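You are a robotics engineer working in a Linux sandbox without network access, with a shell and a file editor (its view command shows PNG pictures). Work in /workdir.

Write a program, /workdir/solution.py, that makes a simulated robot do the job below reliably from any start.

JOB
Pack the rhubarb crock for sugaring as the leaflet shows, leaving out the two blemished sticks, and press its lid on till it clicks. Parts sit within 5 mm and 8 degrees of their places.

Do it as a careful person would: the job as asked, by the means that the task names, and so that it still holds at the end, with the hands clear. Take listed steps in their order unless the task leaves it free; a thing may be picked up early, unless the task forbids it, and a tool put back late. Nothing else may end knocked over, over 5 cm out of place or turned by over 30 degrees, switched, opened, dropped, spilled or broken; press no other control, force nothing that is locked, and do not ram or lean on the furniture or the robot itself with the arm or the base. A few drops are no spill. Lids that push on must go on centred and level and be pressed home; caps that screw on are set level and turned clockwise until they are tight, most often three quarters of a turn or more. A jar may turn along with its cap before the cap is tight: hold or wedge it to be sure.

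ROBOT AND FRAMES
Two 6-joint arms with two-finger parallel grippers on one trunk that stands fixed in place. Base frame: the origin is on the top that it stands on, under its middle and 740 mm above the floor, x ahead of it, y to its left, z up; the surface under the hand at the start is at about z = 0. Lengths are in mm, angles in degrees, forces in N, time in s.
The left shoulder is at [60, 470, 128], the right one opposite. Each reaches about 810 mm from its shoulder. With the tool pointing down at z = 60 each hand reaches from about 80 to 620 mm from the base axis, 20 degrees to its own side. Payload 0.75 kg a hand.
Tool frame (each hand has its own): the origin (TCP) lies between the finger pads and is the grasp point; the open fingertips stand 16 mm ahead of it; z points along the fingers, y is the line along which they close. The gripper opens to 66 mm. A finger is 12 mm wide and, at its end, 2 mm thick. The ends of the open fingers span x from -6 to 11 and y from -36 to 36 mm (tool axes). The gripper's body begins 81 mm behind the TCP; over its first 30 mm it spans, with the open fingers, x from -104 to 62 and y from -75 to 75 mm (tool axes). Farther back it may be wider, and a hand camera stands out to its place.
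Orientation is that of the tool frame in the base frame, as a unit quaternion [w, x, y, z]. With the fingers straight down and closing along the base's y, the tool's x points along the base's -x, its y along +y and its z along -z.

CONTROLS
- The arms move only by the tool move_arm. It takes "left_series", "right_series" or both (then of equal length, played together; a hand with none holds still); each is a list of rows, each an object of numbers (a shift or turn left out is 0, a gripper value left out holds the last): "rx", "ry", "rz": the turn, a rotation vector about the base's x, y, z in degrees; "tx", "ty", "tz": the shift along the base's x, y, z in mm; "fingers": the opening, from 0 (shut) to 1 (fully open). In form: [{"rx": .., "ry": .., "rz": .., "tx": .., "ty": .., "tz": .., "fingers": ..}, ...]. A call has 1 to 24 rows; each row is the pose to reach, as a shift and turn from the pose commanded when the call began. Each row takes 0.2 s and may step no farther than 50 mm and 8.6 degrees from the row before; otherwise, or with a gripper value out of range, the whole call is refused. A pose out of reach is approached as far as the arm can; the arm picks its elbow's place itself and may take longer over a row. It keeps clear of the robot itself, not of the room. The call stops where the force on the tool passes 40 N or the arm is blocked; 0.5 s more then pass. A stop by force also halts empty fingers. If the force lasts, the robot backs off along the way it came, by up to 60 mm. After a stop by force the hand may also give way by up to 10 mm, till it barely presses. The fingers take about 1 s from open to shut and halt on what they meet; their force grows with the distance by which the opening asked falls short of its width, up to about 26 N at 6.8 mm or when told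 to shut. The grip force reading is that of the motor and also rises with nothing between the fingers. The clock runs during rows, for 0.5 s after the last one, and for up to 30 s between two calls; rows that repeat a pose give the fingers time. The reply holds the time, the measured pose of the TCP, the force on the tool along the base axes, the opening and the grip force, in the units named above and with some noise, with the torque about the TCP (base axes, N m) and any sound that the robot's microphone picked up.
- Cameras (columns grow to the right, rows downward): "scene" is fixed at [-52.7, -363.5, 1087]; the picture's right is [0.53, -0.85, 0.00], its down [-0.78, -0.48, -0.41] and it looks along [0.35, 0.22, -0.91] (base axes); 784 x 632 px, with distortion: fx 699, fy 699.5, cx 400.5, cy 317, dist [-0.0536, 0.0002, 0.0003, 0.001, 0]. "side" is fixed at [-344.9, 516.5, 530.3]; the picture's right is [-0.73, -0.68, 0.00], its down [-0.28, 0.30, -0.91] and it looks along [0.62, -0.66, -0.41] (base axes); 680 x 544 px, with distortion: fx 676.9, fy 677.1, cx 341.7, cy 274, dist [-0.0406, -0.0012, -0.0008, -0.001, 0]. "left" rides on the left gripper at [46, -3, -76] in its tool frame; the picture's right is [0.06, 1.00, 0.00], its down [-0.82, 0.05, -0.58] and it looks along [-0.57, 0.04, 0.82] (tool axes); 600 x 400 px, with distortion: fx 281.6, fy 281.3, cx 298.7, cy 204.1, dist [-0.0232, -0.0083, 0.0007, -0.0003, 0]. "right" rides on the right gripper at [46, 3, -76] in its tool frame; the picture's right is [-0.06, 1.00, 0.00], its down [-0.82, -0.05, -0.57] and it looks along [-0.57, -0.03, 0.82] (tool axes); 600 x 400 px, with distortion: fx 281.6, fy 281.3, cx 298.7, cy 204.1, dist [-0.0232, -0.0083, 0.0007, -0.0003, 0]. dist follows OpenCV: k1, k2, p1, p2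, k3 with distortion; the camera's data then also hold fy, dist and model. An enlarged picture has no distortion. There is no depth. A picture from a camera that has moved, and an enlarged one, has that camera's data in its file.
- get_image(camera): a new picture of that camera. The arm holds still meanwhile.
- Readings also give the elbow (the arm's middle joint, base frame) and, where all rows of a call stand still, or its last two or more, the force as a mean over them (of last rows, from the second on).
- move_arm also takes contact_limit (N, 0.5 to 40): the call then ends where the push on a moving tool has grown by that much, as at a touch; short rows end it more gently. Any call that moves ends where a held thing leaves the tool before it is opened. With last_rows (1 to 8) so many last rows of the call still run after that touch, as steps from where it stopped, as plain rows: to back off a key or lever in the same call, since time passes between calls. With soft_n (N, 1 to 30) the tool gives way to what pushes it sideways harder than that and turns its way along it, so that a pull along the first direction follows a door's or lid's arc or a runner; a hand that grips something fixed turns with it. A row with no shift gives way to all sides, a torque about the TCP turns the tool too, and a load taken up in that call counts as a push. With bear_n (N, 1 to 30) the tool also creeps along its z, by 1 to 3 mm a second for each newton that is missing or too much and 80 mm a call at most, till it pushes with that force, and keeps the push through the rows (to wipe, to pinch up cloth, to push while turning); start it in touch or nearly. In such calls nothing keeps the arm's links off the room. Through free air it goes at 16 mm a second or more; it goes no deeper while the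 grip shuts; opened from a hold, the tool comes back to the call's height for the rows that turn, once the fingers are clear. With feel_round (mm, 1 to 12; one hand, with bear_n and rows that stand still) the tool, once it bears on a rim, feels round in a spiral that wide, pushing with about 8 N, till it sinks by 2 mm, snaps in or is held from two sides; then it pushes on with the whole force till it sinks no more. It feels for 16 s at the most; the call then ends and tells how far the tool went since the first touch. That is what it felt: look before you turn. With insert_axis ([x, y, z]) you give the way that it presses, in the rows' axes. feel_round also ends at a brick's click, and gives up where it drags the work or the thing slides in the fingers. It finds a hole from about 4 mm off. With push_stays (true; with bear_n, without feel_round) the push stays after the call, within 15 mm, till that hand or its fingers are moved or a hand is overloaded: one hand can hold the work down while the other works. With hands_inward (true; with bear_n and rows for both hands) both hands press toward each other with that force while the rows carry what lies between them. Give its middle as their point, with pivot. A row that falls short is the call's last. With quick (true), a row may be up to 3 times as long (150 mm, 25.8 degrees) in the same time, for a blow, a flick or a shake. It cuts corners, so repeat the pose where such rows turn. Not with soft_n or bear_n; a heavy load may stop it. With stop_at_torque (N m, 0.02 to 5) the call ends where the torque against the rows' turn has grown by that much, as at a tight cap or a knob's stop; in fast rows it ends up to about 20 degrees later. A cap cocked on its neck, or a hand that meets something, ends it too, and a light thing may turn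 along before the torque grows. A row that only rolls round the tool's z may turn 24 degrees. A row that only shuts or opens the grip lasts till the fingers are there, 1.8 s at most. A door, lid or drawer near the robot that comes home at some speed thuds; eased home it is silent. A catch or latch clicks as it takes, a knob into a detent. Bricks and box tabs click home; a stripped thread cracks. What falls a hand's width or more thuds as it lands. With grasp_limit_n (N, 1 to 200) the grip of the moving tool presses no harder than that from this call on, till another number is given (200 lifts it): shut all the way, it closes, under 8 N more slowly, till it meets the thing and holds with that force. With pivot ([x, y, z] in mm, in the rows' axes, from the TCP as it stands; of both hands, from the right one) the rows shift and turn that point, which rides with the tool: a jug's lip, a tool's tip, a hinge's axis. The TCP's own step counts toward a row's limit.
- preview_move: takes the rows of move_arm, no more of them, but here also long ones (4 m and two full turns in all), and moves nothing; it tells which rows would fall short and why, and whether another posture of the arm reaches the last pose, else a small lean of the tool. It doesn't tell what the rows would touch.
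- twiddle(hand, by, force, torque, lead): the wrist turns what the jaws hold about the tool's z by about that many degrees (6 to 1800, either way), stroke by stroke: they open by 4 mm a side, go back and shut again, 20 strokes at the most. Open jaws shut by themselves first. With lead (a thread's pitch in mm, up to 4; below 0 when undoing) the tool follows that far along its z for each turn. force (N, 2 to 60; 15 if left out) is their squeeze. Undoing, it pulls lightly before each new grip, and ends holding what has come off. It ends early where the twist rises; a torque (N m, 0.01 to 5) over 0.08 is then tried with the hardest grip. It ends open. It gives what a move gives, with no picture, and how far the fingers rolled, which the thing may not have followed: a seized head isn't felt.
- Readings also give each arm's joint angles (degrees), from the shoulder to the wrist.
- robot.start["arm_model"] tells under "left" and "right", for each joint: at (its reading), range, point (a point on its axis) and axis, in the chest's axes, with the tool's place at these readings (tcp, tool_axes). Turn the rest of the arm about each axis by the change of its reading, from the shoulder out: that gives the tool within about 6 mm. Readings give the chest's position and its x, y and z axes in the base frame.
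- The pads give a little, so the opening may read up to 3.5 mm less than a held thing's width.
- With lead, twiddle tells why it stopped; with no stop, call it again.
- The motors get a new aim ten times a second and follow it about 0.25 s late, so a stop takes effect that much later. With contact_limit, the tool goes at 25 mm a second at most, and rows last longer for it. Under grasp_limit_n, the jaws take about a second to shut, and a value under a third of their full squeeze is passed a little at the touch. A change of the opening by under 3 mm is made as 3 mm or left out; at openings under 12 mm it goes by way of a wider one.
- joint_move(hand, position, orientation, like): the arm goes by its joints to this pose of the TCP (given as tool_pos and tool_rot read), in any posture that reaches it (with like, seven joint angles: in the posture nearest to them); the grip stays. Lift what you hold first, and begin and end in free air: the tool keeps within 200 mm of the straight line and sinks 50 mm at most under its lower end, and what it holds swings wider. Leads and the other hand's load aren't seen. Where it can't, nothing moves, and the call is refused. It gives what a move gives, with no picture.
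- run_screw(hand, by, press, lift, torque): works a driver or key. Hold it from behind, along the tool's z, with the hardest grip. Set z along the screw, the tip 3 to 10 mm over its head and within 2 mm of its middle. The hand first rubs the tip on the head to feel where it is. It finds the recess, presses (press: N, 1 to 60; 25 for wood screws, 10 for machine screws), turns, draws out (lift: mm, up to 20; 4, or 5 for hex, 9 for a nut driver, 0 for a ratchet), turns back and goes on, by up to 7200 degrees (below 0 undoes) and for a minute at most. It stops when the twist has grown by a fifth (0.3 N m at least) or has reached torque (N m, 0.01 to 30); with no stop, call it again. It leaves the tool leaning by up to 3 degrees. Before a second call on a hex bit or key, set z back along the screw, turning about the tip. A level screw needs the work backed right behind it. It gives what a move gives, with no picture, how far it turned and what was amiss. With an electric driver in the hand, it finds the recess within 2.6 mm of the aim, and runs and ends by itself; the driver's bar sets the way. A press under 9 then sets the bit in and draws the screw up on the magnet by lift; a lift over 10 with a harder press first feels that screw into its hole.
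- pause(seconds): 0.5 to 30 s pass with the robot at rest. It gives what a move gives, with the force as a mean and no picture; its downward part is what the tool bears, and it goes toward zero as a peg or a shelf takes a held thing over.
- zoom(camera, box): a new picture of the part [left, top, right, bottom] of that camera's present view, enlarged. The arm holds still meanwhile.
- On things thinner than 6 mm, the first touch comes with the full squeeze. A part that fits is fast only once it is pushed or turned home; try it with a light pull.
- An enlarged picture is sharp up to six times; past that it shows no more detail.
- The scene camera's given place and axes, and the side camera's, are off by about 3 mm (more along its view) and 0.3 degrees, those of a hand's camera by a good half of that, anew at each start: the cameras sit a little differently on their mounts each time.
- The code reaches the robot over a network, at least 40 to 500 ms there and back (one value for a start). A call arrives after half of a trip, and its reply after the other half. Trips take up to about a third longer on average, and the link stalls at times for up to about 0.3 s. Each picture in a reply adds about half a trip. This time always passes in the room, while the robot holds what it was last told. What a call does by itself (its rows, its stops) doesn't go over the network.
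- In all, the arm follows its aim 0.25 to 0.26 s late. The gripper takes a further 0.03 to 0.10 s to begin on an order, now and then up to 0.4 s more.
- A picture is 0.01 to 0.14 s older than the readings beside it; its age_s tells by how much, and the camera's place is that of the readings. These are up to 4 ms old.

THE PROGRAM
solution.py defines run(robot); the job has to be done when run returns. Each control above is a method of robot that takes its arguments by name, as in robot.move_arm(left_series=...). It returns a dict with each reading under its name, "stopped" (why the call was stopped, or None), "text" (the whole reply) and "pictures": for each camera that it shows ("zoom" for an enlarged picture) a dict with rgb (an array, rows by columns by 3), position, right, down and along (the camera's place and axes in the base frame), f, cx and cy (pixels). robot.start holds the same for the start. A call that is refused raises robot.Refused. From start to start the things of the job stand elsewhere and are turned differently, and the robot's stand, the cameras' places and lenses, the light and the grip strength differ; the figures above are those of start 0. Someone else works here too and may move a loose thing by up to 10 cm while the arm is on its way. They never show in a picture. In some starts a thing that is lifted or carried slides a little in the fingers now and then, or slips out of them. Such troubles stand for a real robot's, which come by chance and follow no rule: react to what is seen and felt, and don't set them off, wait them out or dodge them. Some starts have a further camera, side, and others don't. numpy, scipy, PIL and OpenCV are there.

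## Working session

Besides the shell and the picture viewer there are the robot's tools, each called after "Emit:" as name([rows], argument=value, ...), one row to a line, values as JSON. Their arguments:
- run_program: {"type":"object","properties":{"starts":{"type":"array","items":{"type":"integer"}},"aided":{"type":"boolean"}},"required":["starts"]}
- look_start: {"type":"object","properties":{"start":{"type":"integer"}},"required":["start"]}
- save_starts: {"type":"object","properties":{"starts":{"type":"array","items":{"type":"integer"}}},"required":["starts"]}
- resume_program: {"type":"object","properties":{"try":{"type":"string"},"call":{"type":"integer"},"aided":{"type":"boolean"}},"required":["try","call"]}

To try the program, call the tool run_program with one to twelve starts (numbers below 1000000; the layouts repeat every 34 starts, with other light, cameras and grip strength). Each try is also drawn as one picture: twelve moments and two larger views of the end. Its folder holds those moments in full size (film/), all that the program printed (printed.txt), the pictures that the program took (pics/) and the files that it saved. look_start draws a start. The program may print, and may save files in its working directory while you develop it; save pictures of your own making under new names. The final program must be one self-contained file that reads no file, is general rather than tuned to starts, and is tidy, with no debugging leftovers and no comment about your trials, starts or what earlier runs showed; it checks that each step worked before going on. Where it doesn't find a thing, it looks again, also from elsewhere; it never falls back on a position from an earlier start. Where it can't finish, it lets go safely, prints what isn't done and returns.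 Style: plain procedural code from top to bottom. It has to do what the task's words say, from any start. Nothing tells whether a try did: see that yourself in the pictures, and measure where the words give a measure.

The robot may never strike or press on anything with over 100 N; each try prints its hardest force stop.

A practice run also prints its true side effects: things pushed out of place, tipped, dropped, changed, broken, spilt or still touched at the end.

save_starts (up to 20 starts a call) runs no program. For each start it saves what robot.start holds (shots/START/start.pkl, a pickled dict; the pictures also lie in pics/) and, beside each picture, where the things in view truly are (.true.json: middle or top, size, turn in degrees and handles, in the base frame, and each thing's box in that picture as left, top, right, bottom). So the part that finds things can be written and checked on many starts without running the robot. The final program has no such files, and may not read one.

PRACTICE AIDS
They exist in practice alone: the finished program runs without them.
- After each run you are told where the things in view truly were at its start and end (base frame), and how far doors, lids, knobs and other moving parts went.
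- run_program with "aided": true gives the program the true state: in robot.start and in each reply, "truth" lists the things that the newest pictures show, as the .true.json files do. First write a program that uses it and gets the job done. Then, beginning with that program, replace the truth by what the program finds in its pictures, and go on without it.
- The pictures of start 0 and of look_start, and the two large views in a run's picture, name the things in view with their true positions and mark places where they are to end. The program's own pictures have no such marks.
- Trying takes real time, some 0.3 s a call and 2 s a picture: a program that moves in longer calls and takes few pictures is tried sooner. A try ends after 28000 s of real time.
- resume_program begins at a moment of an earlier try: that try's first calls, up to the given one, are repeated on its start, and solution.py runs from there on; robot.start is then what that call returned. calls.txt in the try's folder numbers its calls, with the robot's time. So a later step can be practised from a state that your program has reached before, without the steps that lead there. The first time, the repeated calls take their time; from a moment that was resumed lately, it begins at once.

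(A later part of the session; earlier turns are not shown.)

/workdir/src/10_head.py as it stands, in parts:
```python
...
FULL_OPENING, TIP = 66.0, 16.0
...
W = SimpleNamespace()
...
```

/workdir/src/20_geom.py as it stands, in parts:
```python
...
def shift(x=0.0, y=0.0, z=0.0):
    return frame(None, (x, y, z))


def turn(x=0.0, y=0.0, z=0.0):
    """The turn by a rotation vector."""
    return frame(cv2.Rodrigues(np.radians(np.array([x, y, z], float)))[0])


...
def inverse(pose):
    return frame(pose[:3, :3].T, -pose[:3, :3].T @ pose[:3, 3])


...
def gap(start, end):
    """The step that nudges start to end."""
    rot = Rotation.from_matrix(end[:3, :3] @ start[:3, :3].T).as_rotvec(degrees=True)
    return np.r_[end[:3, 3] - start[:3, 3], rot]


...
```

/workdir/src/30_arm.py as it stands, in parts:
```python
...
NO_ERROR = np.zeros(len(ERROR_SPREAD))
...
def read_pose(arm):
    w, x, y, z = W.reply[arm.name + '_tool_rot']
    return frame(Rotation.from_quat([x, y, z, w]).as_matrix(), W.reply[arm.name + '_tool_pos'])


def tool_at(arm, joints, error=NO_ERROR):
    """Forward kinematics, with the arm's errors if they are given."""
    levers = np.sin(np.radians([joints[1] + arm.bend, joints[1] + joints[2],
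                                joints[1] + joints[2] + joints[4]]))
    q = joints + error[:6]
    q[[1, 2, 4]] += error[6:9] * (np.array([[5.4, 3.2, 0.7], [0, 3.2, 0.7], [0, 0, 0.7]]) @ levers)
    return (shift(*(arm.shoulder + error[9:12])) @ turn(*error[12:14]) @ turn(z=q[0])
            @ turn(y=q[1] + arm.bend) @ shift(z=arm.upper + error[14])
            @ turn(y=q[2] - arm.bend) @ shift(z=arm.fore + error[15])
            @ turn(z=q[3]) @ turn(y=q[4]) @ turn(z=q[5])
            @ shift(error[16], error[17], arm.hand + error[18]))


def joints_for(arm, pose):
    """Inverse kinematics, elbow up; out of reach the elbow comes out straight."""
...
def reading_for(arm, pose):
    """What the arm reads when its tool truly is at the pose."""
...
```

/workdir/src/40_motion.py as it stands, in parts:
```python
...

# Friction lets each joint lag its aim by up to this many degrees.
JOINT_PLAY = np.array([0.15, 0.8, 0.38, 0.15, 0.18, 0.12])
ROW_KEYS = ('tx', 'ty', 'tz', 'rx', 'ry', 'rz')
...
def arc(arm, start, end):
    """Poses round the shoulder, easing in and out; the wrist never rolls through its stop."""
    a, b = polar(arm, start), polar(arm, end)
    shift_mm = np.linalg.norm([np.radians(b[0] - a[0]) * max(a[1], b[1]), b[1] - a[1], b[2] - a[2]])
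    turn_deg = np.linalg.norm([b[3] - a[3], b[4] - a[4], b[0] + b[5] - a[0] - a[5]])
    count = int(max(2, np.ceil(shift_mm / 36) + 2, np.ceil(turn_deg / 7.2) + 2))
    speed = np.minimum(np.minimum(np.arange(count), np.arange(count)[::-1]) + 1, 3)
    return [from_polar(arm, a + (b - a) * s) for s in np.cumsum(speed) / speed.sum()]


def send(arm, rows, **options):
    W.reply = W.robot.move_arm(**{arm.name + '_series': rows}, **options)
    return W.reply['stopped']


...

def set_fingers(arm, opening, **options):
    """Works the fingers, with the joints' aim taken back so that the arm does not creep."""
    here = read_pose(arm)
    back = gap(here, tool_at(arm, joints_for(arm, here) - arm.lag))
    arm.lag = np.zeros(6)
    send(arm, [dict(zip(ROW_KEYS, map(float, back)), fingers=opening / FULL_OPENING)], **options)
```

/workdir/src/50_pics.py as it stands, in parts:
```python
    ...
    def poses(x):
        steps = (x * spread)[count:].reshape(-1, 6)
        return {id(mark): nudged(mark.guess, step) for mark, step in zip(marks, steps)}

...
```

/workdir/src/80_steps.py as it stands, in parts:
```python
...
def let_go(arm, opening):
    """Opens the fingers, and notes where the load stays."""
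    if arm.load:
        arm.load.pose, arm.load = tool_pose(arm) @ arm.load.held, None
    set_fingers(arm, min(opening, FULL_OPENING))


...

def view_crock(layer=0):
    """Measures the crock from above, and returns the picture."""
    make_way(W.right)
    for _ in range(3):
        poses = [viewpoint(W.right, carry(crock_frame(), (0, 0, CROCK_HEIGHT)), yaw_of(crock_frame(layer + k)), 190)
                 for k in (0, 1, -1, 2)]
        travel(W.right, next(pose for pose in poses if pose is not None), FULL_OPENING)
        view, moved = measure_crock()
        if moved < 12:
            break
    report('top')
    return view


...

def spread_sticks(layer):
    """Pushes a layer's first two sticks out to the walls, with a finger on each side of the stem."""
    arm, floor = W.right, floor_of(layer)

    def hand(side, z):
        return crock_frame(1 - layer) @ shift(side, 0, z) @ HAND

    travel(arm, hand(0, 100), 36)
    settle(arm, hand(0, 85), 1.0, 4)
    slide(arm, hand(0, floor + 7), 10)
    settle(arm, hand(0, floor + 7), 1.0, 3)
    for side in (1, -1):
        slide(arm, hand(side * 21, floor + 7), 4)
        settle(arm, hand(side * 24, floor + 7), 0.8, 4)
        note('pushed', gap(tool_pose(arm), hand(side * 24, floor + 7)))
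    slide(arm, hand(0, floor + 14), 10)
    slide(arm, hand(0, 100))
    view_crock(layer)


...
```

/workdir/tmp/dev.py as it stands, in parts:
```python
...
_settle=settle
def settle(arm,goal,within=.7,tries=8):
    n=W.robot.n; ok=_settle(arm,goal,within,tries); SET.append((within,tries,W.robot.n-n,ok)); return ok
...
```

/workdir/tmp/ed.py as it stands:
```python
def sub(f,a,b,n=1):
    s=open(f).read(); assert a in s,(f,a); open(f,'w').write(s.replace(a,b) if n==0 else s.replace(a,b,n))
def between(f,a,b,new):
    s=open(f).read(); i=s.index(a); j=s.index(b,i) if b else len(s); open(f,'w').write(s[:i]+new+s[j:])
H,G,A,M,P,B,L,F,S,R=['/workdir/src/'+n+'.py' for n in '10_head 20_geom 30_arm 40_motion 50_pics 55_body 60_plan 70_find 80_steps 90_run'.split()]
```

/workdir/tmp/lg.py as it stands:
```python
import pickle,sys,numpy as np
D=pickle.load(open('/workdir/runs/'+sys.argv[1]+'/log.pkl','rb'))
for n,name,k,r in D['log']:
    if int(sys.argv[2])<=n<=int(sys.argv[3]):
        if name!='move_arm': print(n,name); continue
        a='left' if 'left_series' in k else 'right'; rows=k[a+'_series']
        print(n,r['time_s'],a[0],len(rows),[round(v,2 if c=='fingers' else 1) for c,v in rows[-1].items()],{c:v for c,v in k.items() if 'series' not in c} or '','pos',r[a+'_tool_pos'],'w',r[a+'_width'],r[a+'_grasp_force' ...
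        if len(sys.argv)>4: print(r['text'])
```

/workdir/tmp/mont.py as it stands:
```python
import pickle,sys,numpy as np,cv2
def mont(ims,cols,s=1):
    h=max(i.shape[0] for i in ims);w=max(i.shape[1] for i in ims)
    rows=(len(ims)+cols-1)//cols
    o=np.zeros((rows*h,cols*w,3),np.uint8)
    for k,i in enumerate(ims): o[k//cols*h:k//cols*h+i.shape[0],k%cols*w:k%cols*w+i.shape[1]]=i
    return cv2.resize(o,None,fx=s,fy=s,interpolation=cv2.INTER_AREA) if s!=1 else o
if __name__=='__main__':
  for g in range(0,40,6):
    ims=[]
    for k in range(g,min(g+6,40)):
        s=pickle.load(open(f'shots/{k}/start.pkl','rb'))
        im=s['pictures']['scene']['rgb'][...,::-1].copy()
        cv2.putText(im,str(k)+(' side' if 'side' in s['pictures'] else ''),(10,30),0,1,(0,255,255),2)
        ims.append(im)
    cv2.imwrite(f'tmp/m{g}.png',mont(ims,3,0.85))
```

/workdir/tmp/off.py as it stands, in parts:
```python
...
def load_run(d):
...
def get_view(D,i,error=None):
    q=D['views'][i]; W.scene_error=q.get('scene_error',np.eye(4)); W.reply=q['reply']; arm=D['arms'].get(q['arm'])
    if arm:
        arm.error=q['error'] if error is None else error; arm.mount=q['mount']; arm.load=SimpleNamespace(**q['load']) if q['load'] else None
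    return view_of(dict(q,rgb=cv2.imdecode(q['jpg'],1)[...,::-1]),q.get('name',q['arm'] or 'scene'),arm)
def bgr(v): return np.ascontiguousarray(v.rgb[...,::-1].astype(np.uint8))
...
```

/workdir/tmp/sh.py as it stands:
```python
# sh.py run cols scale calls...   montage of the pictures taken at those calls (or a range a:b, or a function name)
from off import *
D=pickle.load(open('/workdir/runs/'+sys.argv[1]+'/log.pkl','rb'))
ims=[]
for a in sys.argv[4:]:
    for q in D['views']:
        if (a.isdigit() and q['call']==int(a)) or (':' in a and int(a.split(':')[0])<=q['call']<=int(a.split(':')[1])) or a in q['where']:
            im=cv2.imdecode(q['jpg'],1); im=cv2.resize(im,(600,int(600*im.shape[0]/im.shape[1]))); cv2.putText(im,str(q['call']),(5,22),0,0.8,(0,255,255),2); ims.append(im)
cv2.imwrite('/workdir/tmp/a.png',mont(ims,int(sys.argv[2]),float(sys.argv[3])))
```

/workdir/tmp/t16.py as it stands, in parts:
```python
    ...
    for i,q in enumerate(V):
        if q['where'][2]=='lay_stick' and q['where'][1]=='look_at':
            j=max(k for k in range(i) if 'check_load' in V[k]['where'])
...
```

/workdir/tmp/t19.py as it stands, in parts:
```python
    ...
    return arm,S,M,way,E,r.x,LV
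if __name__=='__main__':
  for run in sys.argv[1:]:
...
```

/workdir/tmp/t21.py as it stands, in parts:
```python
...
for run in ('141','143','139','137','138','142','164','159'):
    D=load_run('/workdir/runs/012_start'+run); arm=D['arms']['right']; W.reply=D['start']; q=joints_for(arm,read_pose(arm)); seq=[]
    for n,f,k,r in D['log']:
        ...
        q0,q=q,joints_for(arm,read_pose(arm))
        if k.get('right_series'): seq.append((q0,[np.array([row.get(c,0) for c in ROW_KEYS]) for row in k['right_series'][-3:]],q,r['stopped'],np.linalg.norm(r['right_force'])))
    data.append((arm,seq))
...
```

```bash
cd /workdir/tmp && python3 - <<'E'
exec(open('/workdir/tmp/ed.py').read())
sub(A,'''def tool_at(arm, joints, error=NO_ERROR):
    """Forward kinematics, with the arm's errors if they are given."""
    levers = np.sin(np.radians([joints[1] + arm.bend, joints[1] + joints[2],
                                joints[1] + joints[2] + joints[4]]))
    q = joints + error[:6]
    q[[1, 2, 4]] += error[6:9] * (np.array([[5.4, 3.2, 0.7], [0, 3.2, 0.7], [0, 0, 0.7]]) @ levers)
''','''def sagged(arm, joints, rates):
    """The joints, with shoulder, elbow and wrist turned by so many degrees per N m of the arm's weight."""
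    levers = np.sin(np.radians([joints[1] + arm.bend, joints[1] + joints[2], joints[1] + joints[2] + joints[4]]))
    shoulder, elbow, wrist = rates * (np.array([[5.4, 3.2, 0.7], [0, 3.2, 0.7], [0, 0, 0.7]]) @ levers)
    return joints + (0, shoulder, elbow, 0, wrist, 0)


def tool_at(arm, joints, error=NO_ERROR):
    """Forward kinematics, with the arm's errors if they are given."""
    q = sagged(arm, joints, error[6:9]) + error[:6]
''')
between(M,"# Friction lets","ROW_KEYS","""# Each joint lags its aim by this many degrees for friction; three also sag under it, in degrees per N m.
JOINT_PLAY = np.array([0.17, 0.74, 0.42, 0.1, 0.19, 0.12])
JOINT_SAG = np.array([0.16, 0.15, 0.3])
""")
sub(M,"np.ceil(shift_mm / 36) + 2, np.ceil(turn_deg / 7.2) + 2","np.ceil(shift_mm / 34) + 2, np.ceil(turn_deg / 6.5) + 2")
between(M,"def send(","def settle(",'''def aim_for(arm, joints):
    """The pose to command for the joints to be drawn to these angles."""
    return tool_at(arm, sagged(arm, joints, -JOINT_SAG))


def send(arm, steps, opening=None, **options):
    fingers = {} if opening is None else {'fingers': min(opening / FULL_OPENING, 1.0)}
    rows = [dict(zip(ROW_KEYS, map(float, step)), **fingers) for step in steps]
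    W.reply = W.robot.move_arm(**{arm.name + '_series': rows}, **options)
    return W.reply['stopped']


def follow(arm, poses, opening=None, **options):
    """Moves the tool through true poses, taking up the joints' play. Returns why it stopped."""
    for first in range(0, len(poses), 24):
        start = before = joints_for(arm, read_pose(arm))
        aim, lag, steps = aim_for(arm, start + arm.lag), arm.lag, []
        for pose in poses[first:first + 24]:
            joints = joints_for(arm, reading_for(arm, pose))
            moves = np.abs(joints - before) > 0.04
            lag, before = np.where(moves, np.sign(joints - before) * JOINT_PLAY, lag), np.where(moves, joints, before)
            steps.append(gap(aim, aim_for(arm, joints + lag)))
        stopped = send(arm, steps, opening, **options)
        missed = joints - joints_for(arm, read_pose(arm))
        arm.lag = np.zeros(6) if stopped else np.clip(lag + missed * np.where(before == start, 1, 0.5), -2, 2)
        if stopped:
            return stopped
    return None


''')
between(M,"def set_fingers(",None,'''def set_fingers(arm, opening, **options):
    """Works the fingers, with the joints' aim taken back so that the arm does not creep."""
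    joints = joints_for(arm, read_pose(arm))
    send(arm, [gap(aim_for(arm, joints + arm.lag), aim_for(arm, joints))], opening, **options)
    arm.lag = joints - joints_for(arm, read_pose(arm))


''')
sub(S,"set_fingers(arm, min(opening, FULL_OPENING))","set_fingers(arm, opening)")
E
cat > t22.py <<'E'
from off import *
ims=[]
def top(v,C,z,size=70,k=3):
    warp=v.lens@(inverse(v.pose)@C@shift(z=z)@turn(z=90)@np.diag([1/k,1/k,1,1])@shift(-size*k,-size*k))[:3,[0,1,3]]
    return cv2.warpPerspective(bgr(v),warp,(2*size*k,2*size*k),flags=cv2.INTER_LINEAR|cv2.WARP_INVERSE_MAP)
if __name__=='__main__':
  for run in sys.argv[1:]:
    D=load_run('/workdir/runs/012_start'+run); V=D['views']
    idx=[i for i,q in enumerate(V) if q['where'][2]=='view_crock' and q['where'][3] in('lay_stick','spread_sticks')]
    for i in idx[-5:]:
        v=get_view(D,i); im=cv2.resize(bgr(v),None,fx=.9,fy=.9)[:,90:450]; im=cv2.convertScaleAbs(im,alpha=min(2,200/np.percentile(im,90))); cv2.putText(im,run+' %d'%V[i]['call'],(5,15),0,.5,(0,255,255)); ims.append(im)
  cv2.imwrite('a.png',mont(ims,5,1))
E
python3 t22.py 143 137 142
```

```text
(no output)
```

View /workdir/tmp/a.png

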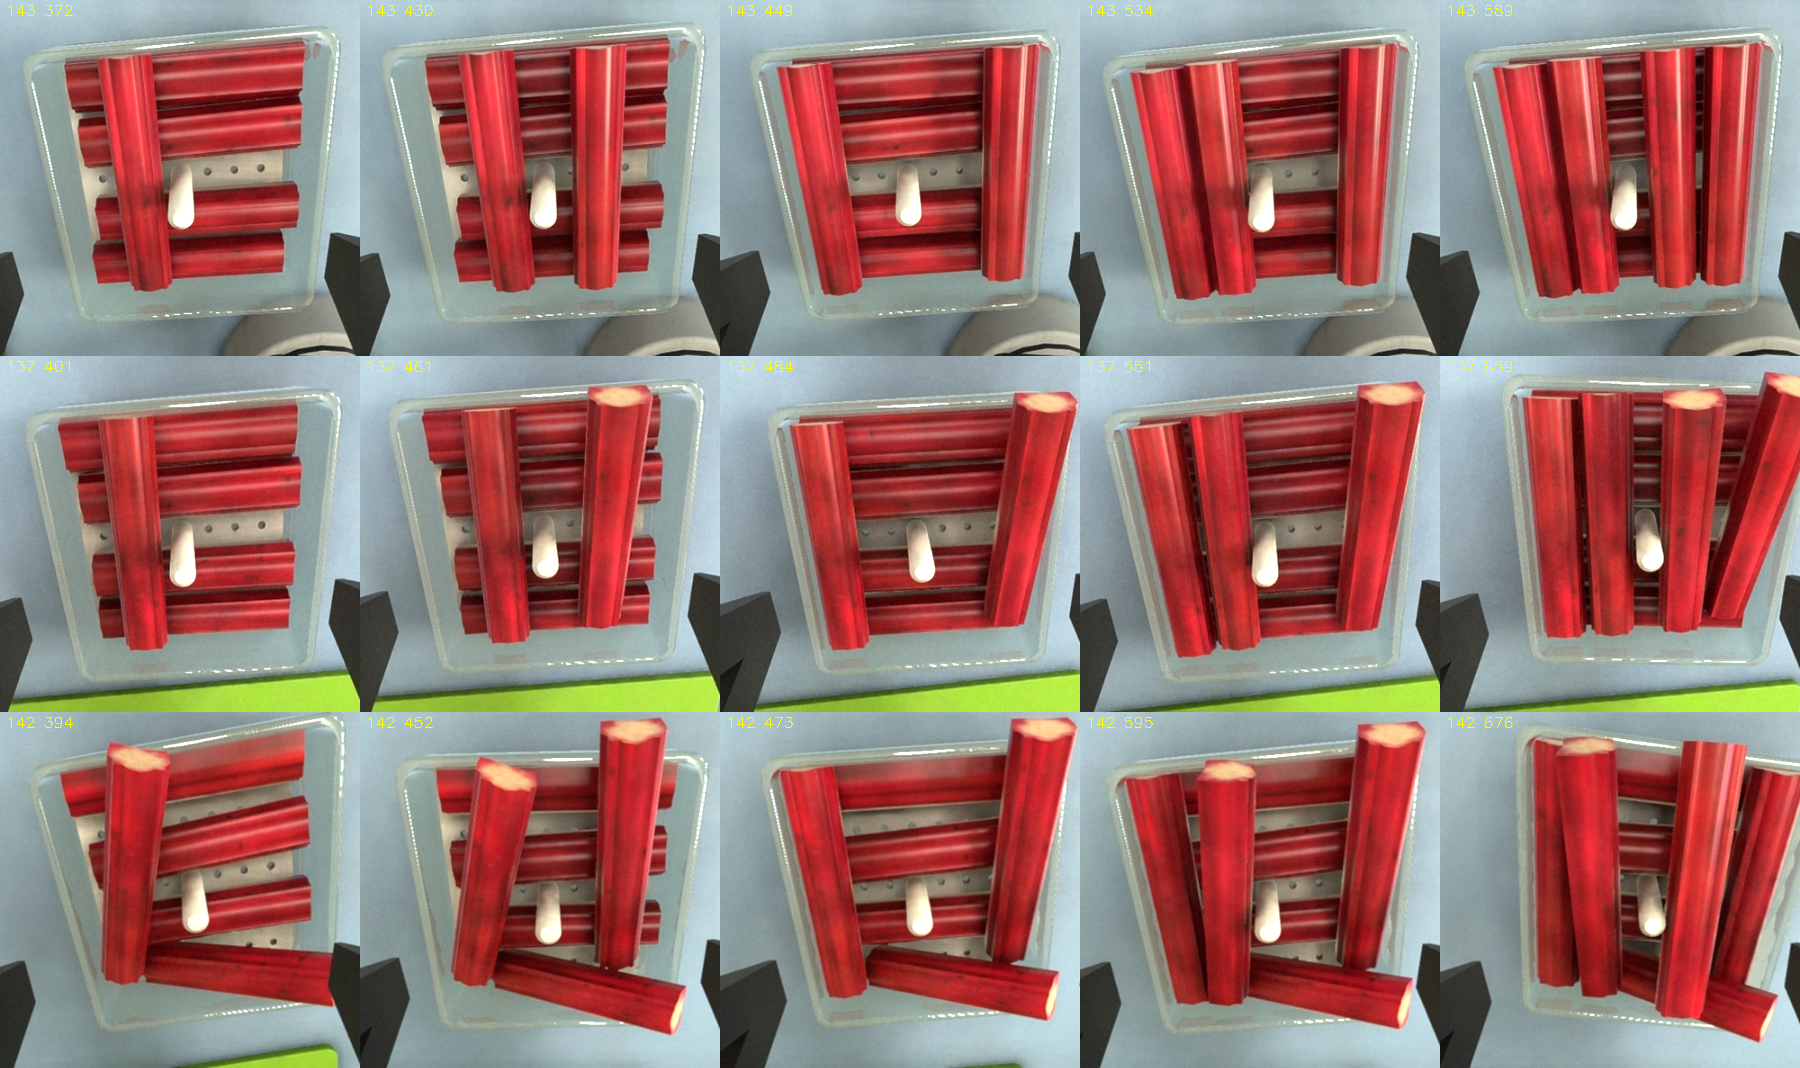

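```bash
cd /workdir && sed -n '/^21[0-9] /,/^26[0-9] /p' runs/012_start155/dev.txt | cut -c1-200 | head -24; echo; tail -22 runs/012_start149/dev.txt | cut -c1-200 | head -12; echo; grep -A8 "^915 TROUBLE" runs/012_start138/dev.txt | cut -c1-200; cd tmp; python3 lg.py 012_start136 784 790 | cut -c1-220;  python3 lg.py 012_start138 915 924 | cut -c1-250; python3 sh.py 012_start155 4 0.7 215:232
```

```text
212 release [-4.  -0.2 -8.9 -0.6  1.1  0.7] 17.9
216 crock 0.96 [ 5.9 -4.3 -2.8 -5.1] 95
216 TRUE top [ 5.5 -8.2 -0.6] gr(3 3 40 y0 t0) st(-2 42 20 y0 t0) st(-6 -14 42 y3 t28) st(-1 -41 20 y0 t0)
216 STEP layer 1 (0, 17.8, 28.5)
216 stick left None [394.6  81.2  17.  127.4   0. ] 0.22
220 sight left board 0.0 [0. 0. 0. 0. 0. 0.]
222 sight left board 0.0 [0. 0. 0. 0. 0. 0.]
224 sight left board 0.4 [-5.1 14.9  5.6 -6.5  0.6  1.9]
226 sight left board 0.0 [0. 0. 0. 0. 0. 0.]
226 sighted 0 0 [0. 0. 0. 0. 0. 0.] [0. 0. 0. 0. 0. 0. 0. 0. 0. 0. 0. 0. 0. 0. 0. 0. 0. 0. 0. 0. 0. 0. 0. 0. 0.]
230 survey []
233 sight left board 0.0 [0. 0. 0. 0. 0. 0.]
235 sight left board 0.0 [0. 0. 0. 0. 0. 0.]
237 sight left board 0.43 [-5.2 17.   5.4 -6.6  0.6  1.9]
239 sight left board 0.0 [0. 0. 0. 0. 0. 0.]
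239 sighted 0 0 [0. 0. 0. 0. 0. 0.] [0. 0. 0. 0. 0. 0. 0. 0. 0. 0. 0. 0. 0. 0. 0. 0. 0. 0. 0. 0. 0. 0. 0. 0. 0.]
242 survey []
245 sight left board 0.0 [0. 0. 0. 0. 0. 0.]
247 sight left board 0.0 [0. 0. 0. 0. 0. 0.]
249 sight left board 0.42 [-5.1 14.4  5.6 -6.6  0.6  1.9]
251 sight left board 0.0 [0. 0. 0. 0. 0. 0.]
251 sighted 0 0 [0. 0. 0. 0. 0. 0.] [0. 0. 0. 0. 0. 0. 0. 0. 0. 0. 0. 0. 0. 0. 0. 0. 0. 0. 0. 0. 0. 0. 0. 0. 0.]
254 survey []
254 TROUBLE the left arm could not be calibrated

479 refit stick 0.79 [ 0.4  3.3 -2.7  1.5 -0.1  0.2] 165.48
485 grip [-2.  -2.  -2.2 -0.6  0.5 -0.3]
488 load stick 0.77 [ 6.  -0.2 -3.7 -0.5 -0.8 -0.8] -170.03 18.8
488 held [ 30.8  -0.2 -17.6  -1.1  29.7] -170.03
498 PEEK standing [([254.0, 4.0, 64.0], -39.0, 87)]
504 PEEK regrip [([256.0, 3.0, 57.0], 92.0, 90)]
507 load stick 0.95 [ 0.6  1.7 -1.3  0.2 -1.5 -0.3] -172.33 18.8
507 TROUBLE there is no free place to lay a stick
Traceback (most recent call last):
  File "solution.py", line 1524, in run
    persist(*steps[0][1:])
    ~~~~~~~^^^^^^^^^^^^^^^

915 TROUBLE the weight did not go down into its place
923 survey []
926 crock 0.81 [-2.8 -4.3  0.2 -0.1] 88
926 TRUE top [ 5.   0.9 -0.1] gr(-2 -3 40 y0 t0) st(-40 -10 49 y0 t22) st(-3 -42 20 y0 t0) st(-3 -19 20 y3 t0) st(-18 -7 51 y1 t18) st(17 -10 49 y-2 t22) st(41 -3 38 y-1 t0) st(-4 13 20 y0 t0) st(-2 4
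926 stem 1.0 [-3.  -3.1]
928 refit weight 0.96 [-0.9 -0.9 -0.   0.   0.  -5.1] 0.0
932 refit weight 0.0 [ 0.   0.  -0.6  0.   0.   0. ] 0.0
932 TROUBLE the weight is not where it was
Traceback (most recent call last):
784 1305.2 r 1 [3.8, 2.2, 2.5, 0.4, -0.5, -0.1]  pos [346.2, -346.6, 21.3] w 47.9 0.0 F [-3.8, -3.1, 4.6]  
785 1306.3 r 1 [1.7, 1.2, 1.1, 0.2, -0.2, -0.1]  pos [347.1, -345.8, 21.7] w 47.9 0.2 F [-6.6, -2.7, 1.9]  
786 1307.5 r 1 [0.8, 0.3, -0.0, 0.1, -0.2, -0.0]  pos [348.3, -345.2, 21.6] w 47.9 0.0 F [-6.8, -3.3, 0.2]  
787 1309.1 r 1 [-0.9, -0.6, 2.1, 0.1, -0.1, -0.0, 0.0]  pos [349.2, -344.5, 21.8] w 26.9 32.6 F [4.2, 1.9, -0.2]  
788 1311.5 r 6 [0.8, 1.9, 89.6, 0.5, -0.6, 0.4]  pos [347.8, -344.2, 87.7] w 0.0 26.0 F [0.6, 0.1, 1.8] stopped in row 5 (right hand): the held thing left the tool; the commanded pose is now the measured one 
789 1313.0 r 1 [-0.0, -0.0, -0.0, -0.0, 0.0, 0.0, 0.09]  pos [347.9, -343.7, 87.6] w 6.0 0.1 F [1.3, 0.3, 2.6]  
790 1315.1 r 6 [-0.1, 1.2, 84.7, 0.4, -0.7, 0.4]  pos [347.9, -343.4, 164.6] w 6.0 0.0 F [-0.2, 0.7, -4.5]  
915 1210.9 r 4 [-1.6, -2.7, -22.1, -1.3, 1.0, 0.2]  pos [246.4, -165.4, 97.3] w 27.0 32.9 F [0.1, 1.8, 7.9]  
916 1212.7 r 6 [-0.4, -0.6, 96.1, 1.3, -0.8, 0.2]  pos [244.5, -168.9, 176.5] w 26.8 33.2 F [1.7, 1.8, -5.5]  
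917 1216.8 r 17 [101.6, -149.0, -109.8, -0.7, 0.9, -71.0]  pos [344.2, -316.0, 78.6] w 26.8 32.8 F [0.0, 0.5, 3.3]  
918 1218.3 r 4 [3.1, -0.4, -47.1, 1.3, 0.3, 0.1]  pos [348.6, -316.1, 32.6] w 26.8 32.6 F [0.3, 0.8, 3.5]  
919 1219.2 r 1 [2.0, 1.6, -3.9, 0.3, -0.3, -0.1]  pos [350.0, -314.8, 29.3] w 26.6 33.2 F [-1.5, -0.3, 5.8]  
920 1220.5 r 1 [-0.8, 0.1, 3.7, 0.2, -0.4, 0.3, 0.62]  pos [349.8, -315.1, 28.4] w 40.4 0.0 F [2.8, 2.1, -1.3]  
921 1222.2 r 5 [1.1, 1.2, 74.8, 0.4, -0.6, 0.1]  pos [349.6, -315.3, 97.3] w 40.4 0.1 F [1.0, 0.8, -5.1]  
922 1227.0 r 20 [-221.0, -411.1, 207.1, -0.6, -0.1, -60.1, 1.0]  pos [132.9, -726.2, 307.7] w 66.0 0.0 F [0.9, -2.9, -2.6]  
923 get_image
924 1235.6 r 24 [108.2, 554.6, -140.2, -0.2, 1.9, 83.5, 1.0]  pos [238.6, -172.4, 172.7] w 66.0 0.0 F [-1.3, -1.0, 2.0]  
```

View /workdir/tmp/a.png

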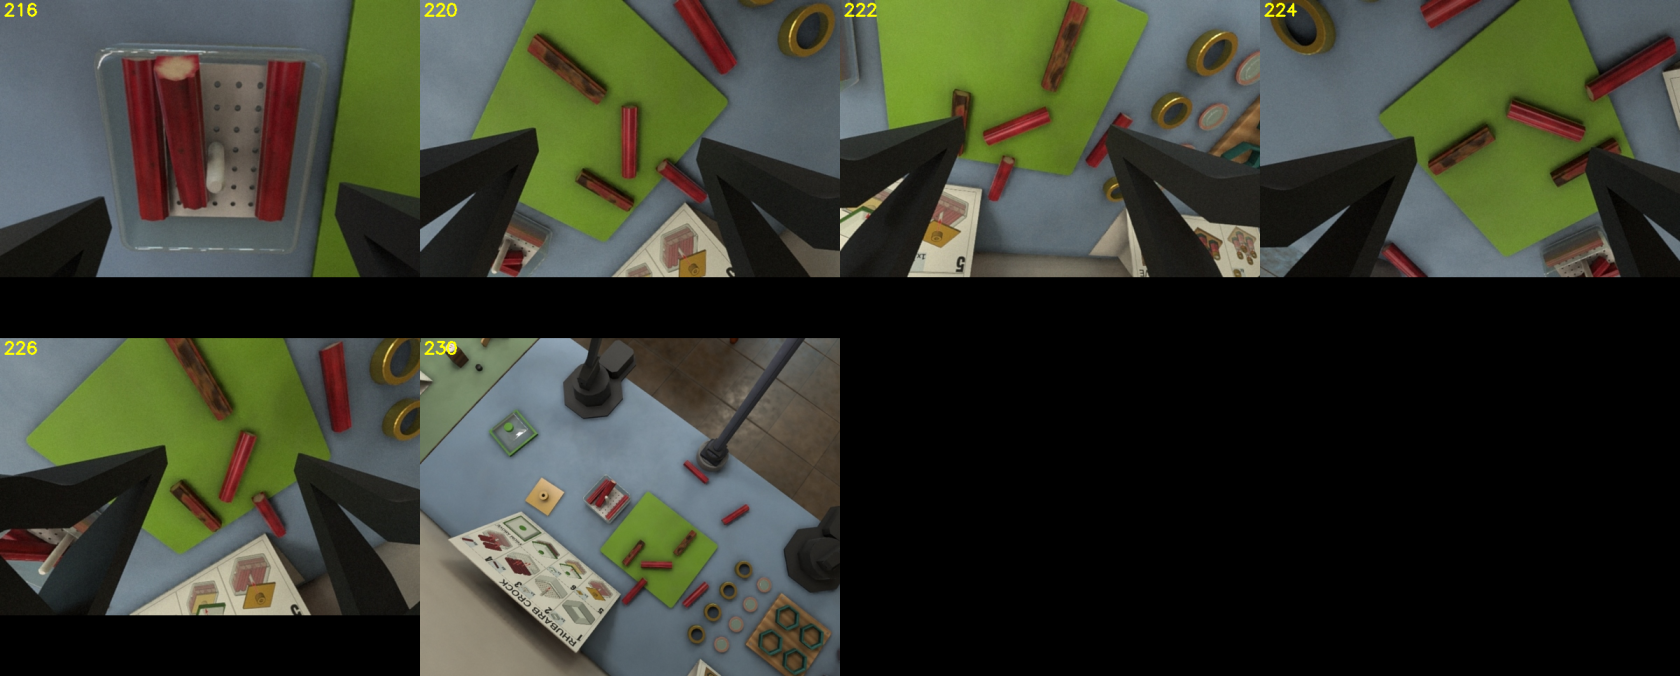

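```bash
cd /workdir && grep -B12 "^636 TROUBLE" runs/012_start159/dev.txt | cut -c1-200; grep -B16 "^507 TROUBLE" runs/012_start149/dev.txt | head -9| cut -c1-200; grep -h PEEK runs/012*/dev.txt | wc -l; cd tmp; python3 sh.py 012_start149 3 0.9 470:507
```

```text
594 grip [-0.7  0.2 -0.6 -0.3 -0.6 -0. ]
597 load stick 0.84 [-1.3  0.3 -1.3 -0.  -3.9 -0.2] -169.99 19.2
597 held [14.7  0.3  3.7 -0.2  4.1] -169.99
604 stick right turn [245. -15.  17.   0.   0.] 1.11
609 refit stick 0.75 [ 6.1 -2.8 -5.   0.  -1.7  0. ] -70.09
613 refit stick 0.74 [-4.6  0.4  4.   0.   2.  -0.2] -71.34
618 grip [ 0.3  0.  -0.1 -0.2  0.6 -0. ]
621 load stick 0.76 [ 5.  -0.3 -9.3 -0.1 -5.2 -0.2] -166.49 19.5
621 held [ 33.1  -0.3 -23.3  -0.3  25.6] -166.49
627 PEEK standing [([288.0, 5.0, 66.0], -29.0, 86)]
633 PEEK regrip [([291.0, 4.0, 57.0], 83.0, 90)]
636 load stick 0.94 [ 0.9  1.3 -2.9  0.5  4.9 -0.7] -170.38 18.5
636 TROUBLE there is no free place to lay a stick
465 refit stick 0.79 [ -1.6 -14.1  18.5   0.7  -0.2   1.6] -11.73
465 stick right crock [246.2  16.4  25.1 -90.4   5.7] 0.11
469 refit stick 0.78 [-0.7  3.  -8.3 -9.3  0.3 -1.4] 165.95
469 stick right turn [245.5  19.4  16.7 -91.8   3.6] 0.1
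471 refit stick 0.72 [ 2.7 -0.3 -0.6  2.1 -0.1 -0.3] -30.38
471 stick right crock [248.2  19.1  16.1 -92.1   1.5] 0.42
473 refit stick 0.92 [-3.1 -2.4 -0.2  2.2 -0.1  0.3] 163.21
473 stick right turn [245.1  16.7  15.9 -91.9   0.7] 3.61
475 refit stick 0.84 [ 1.   0.4  0.5 -0.3  0.  -0.2] 165.93
8
```

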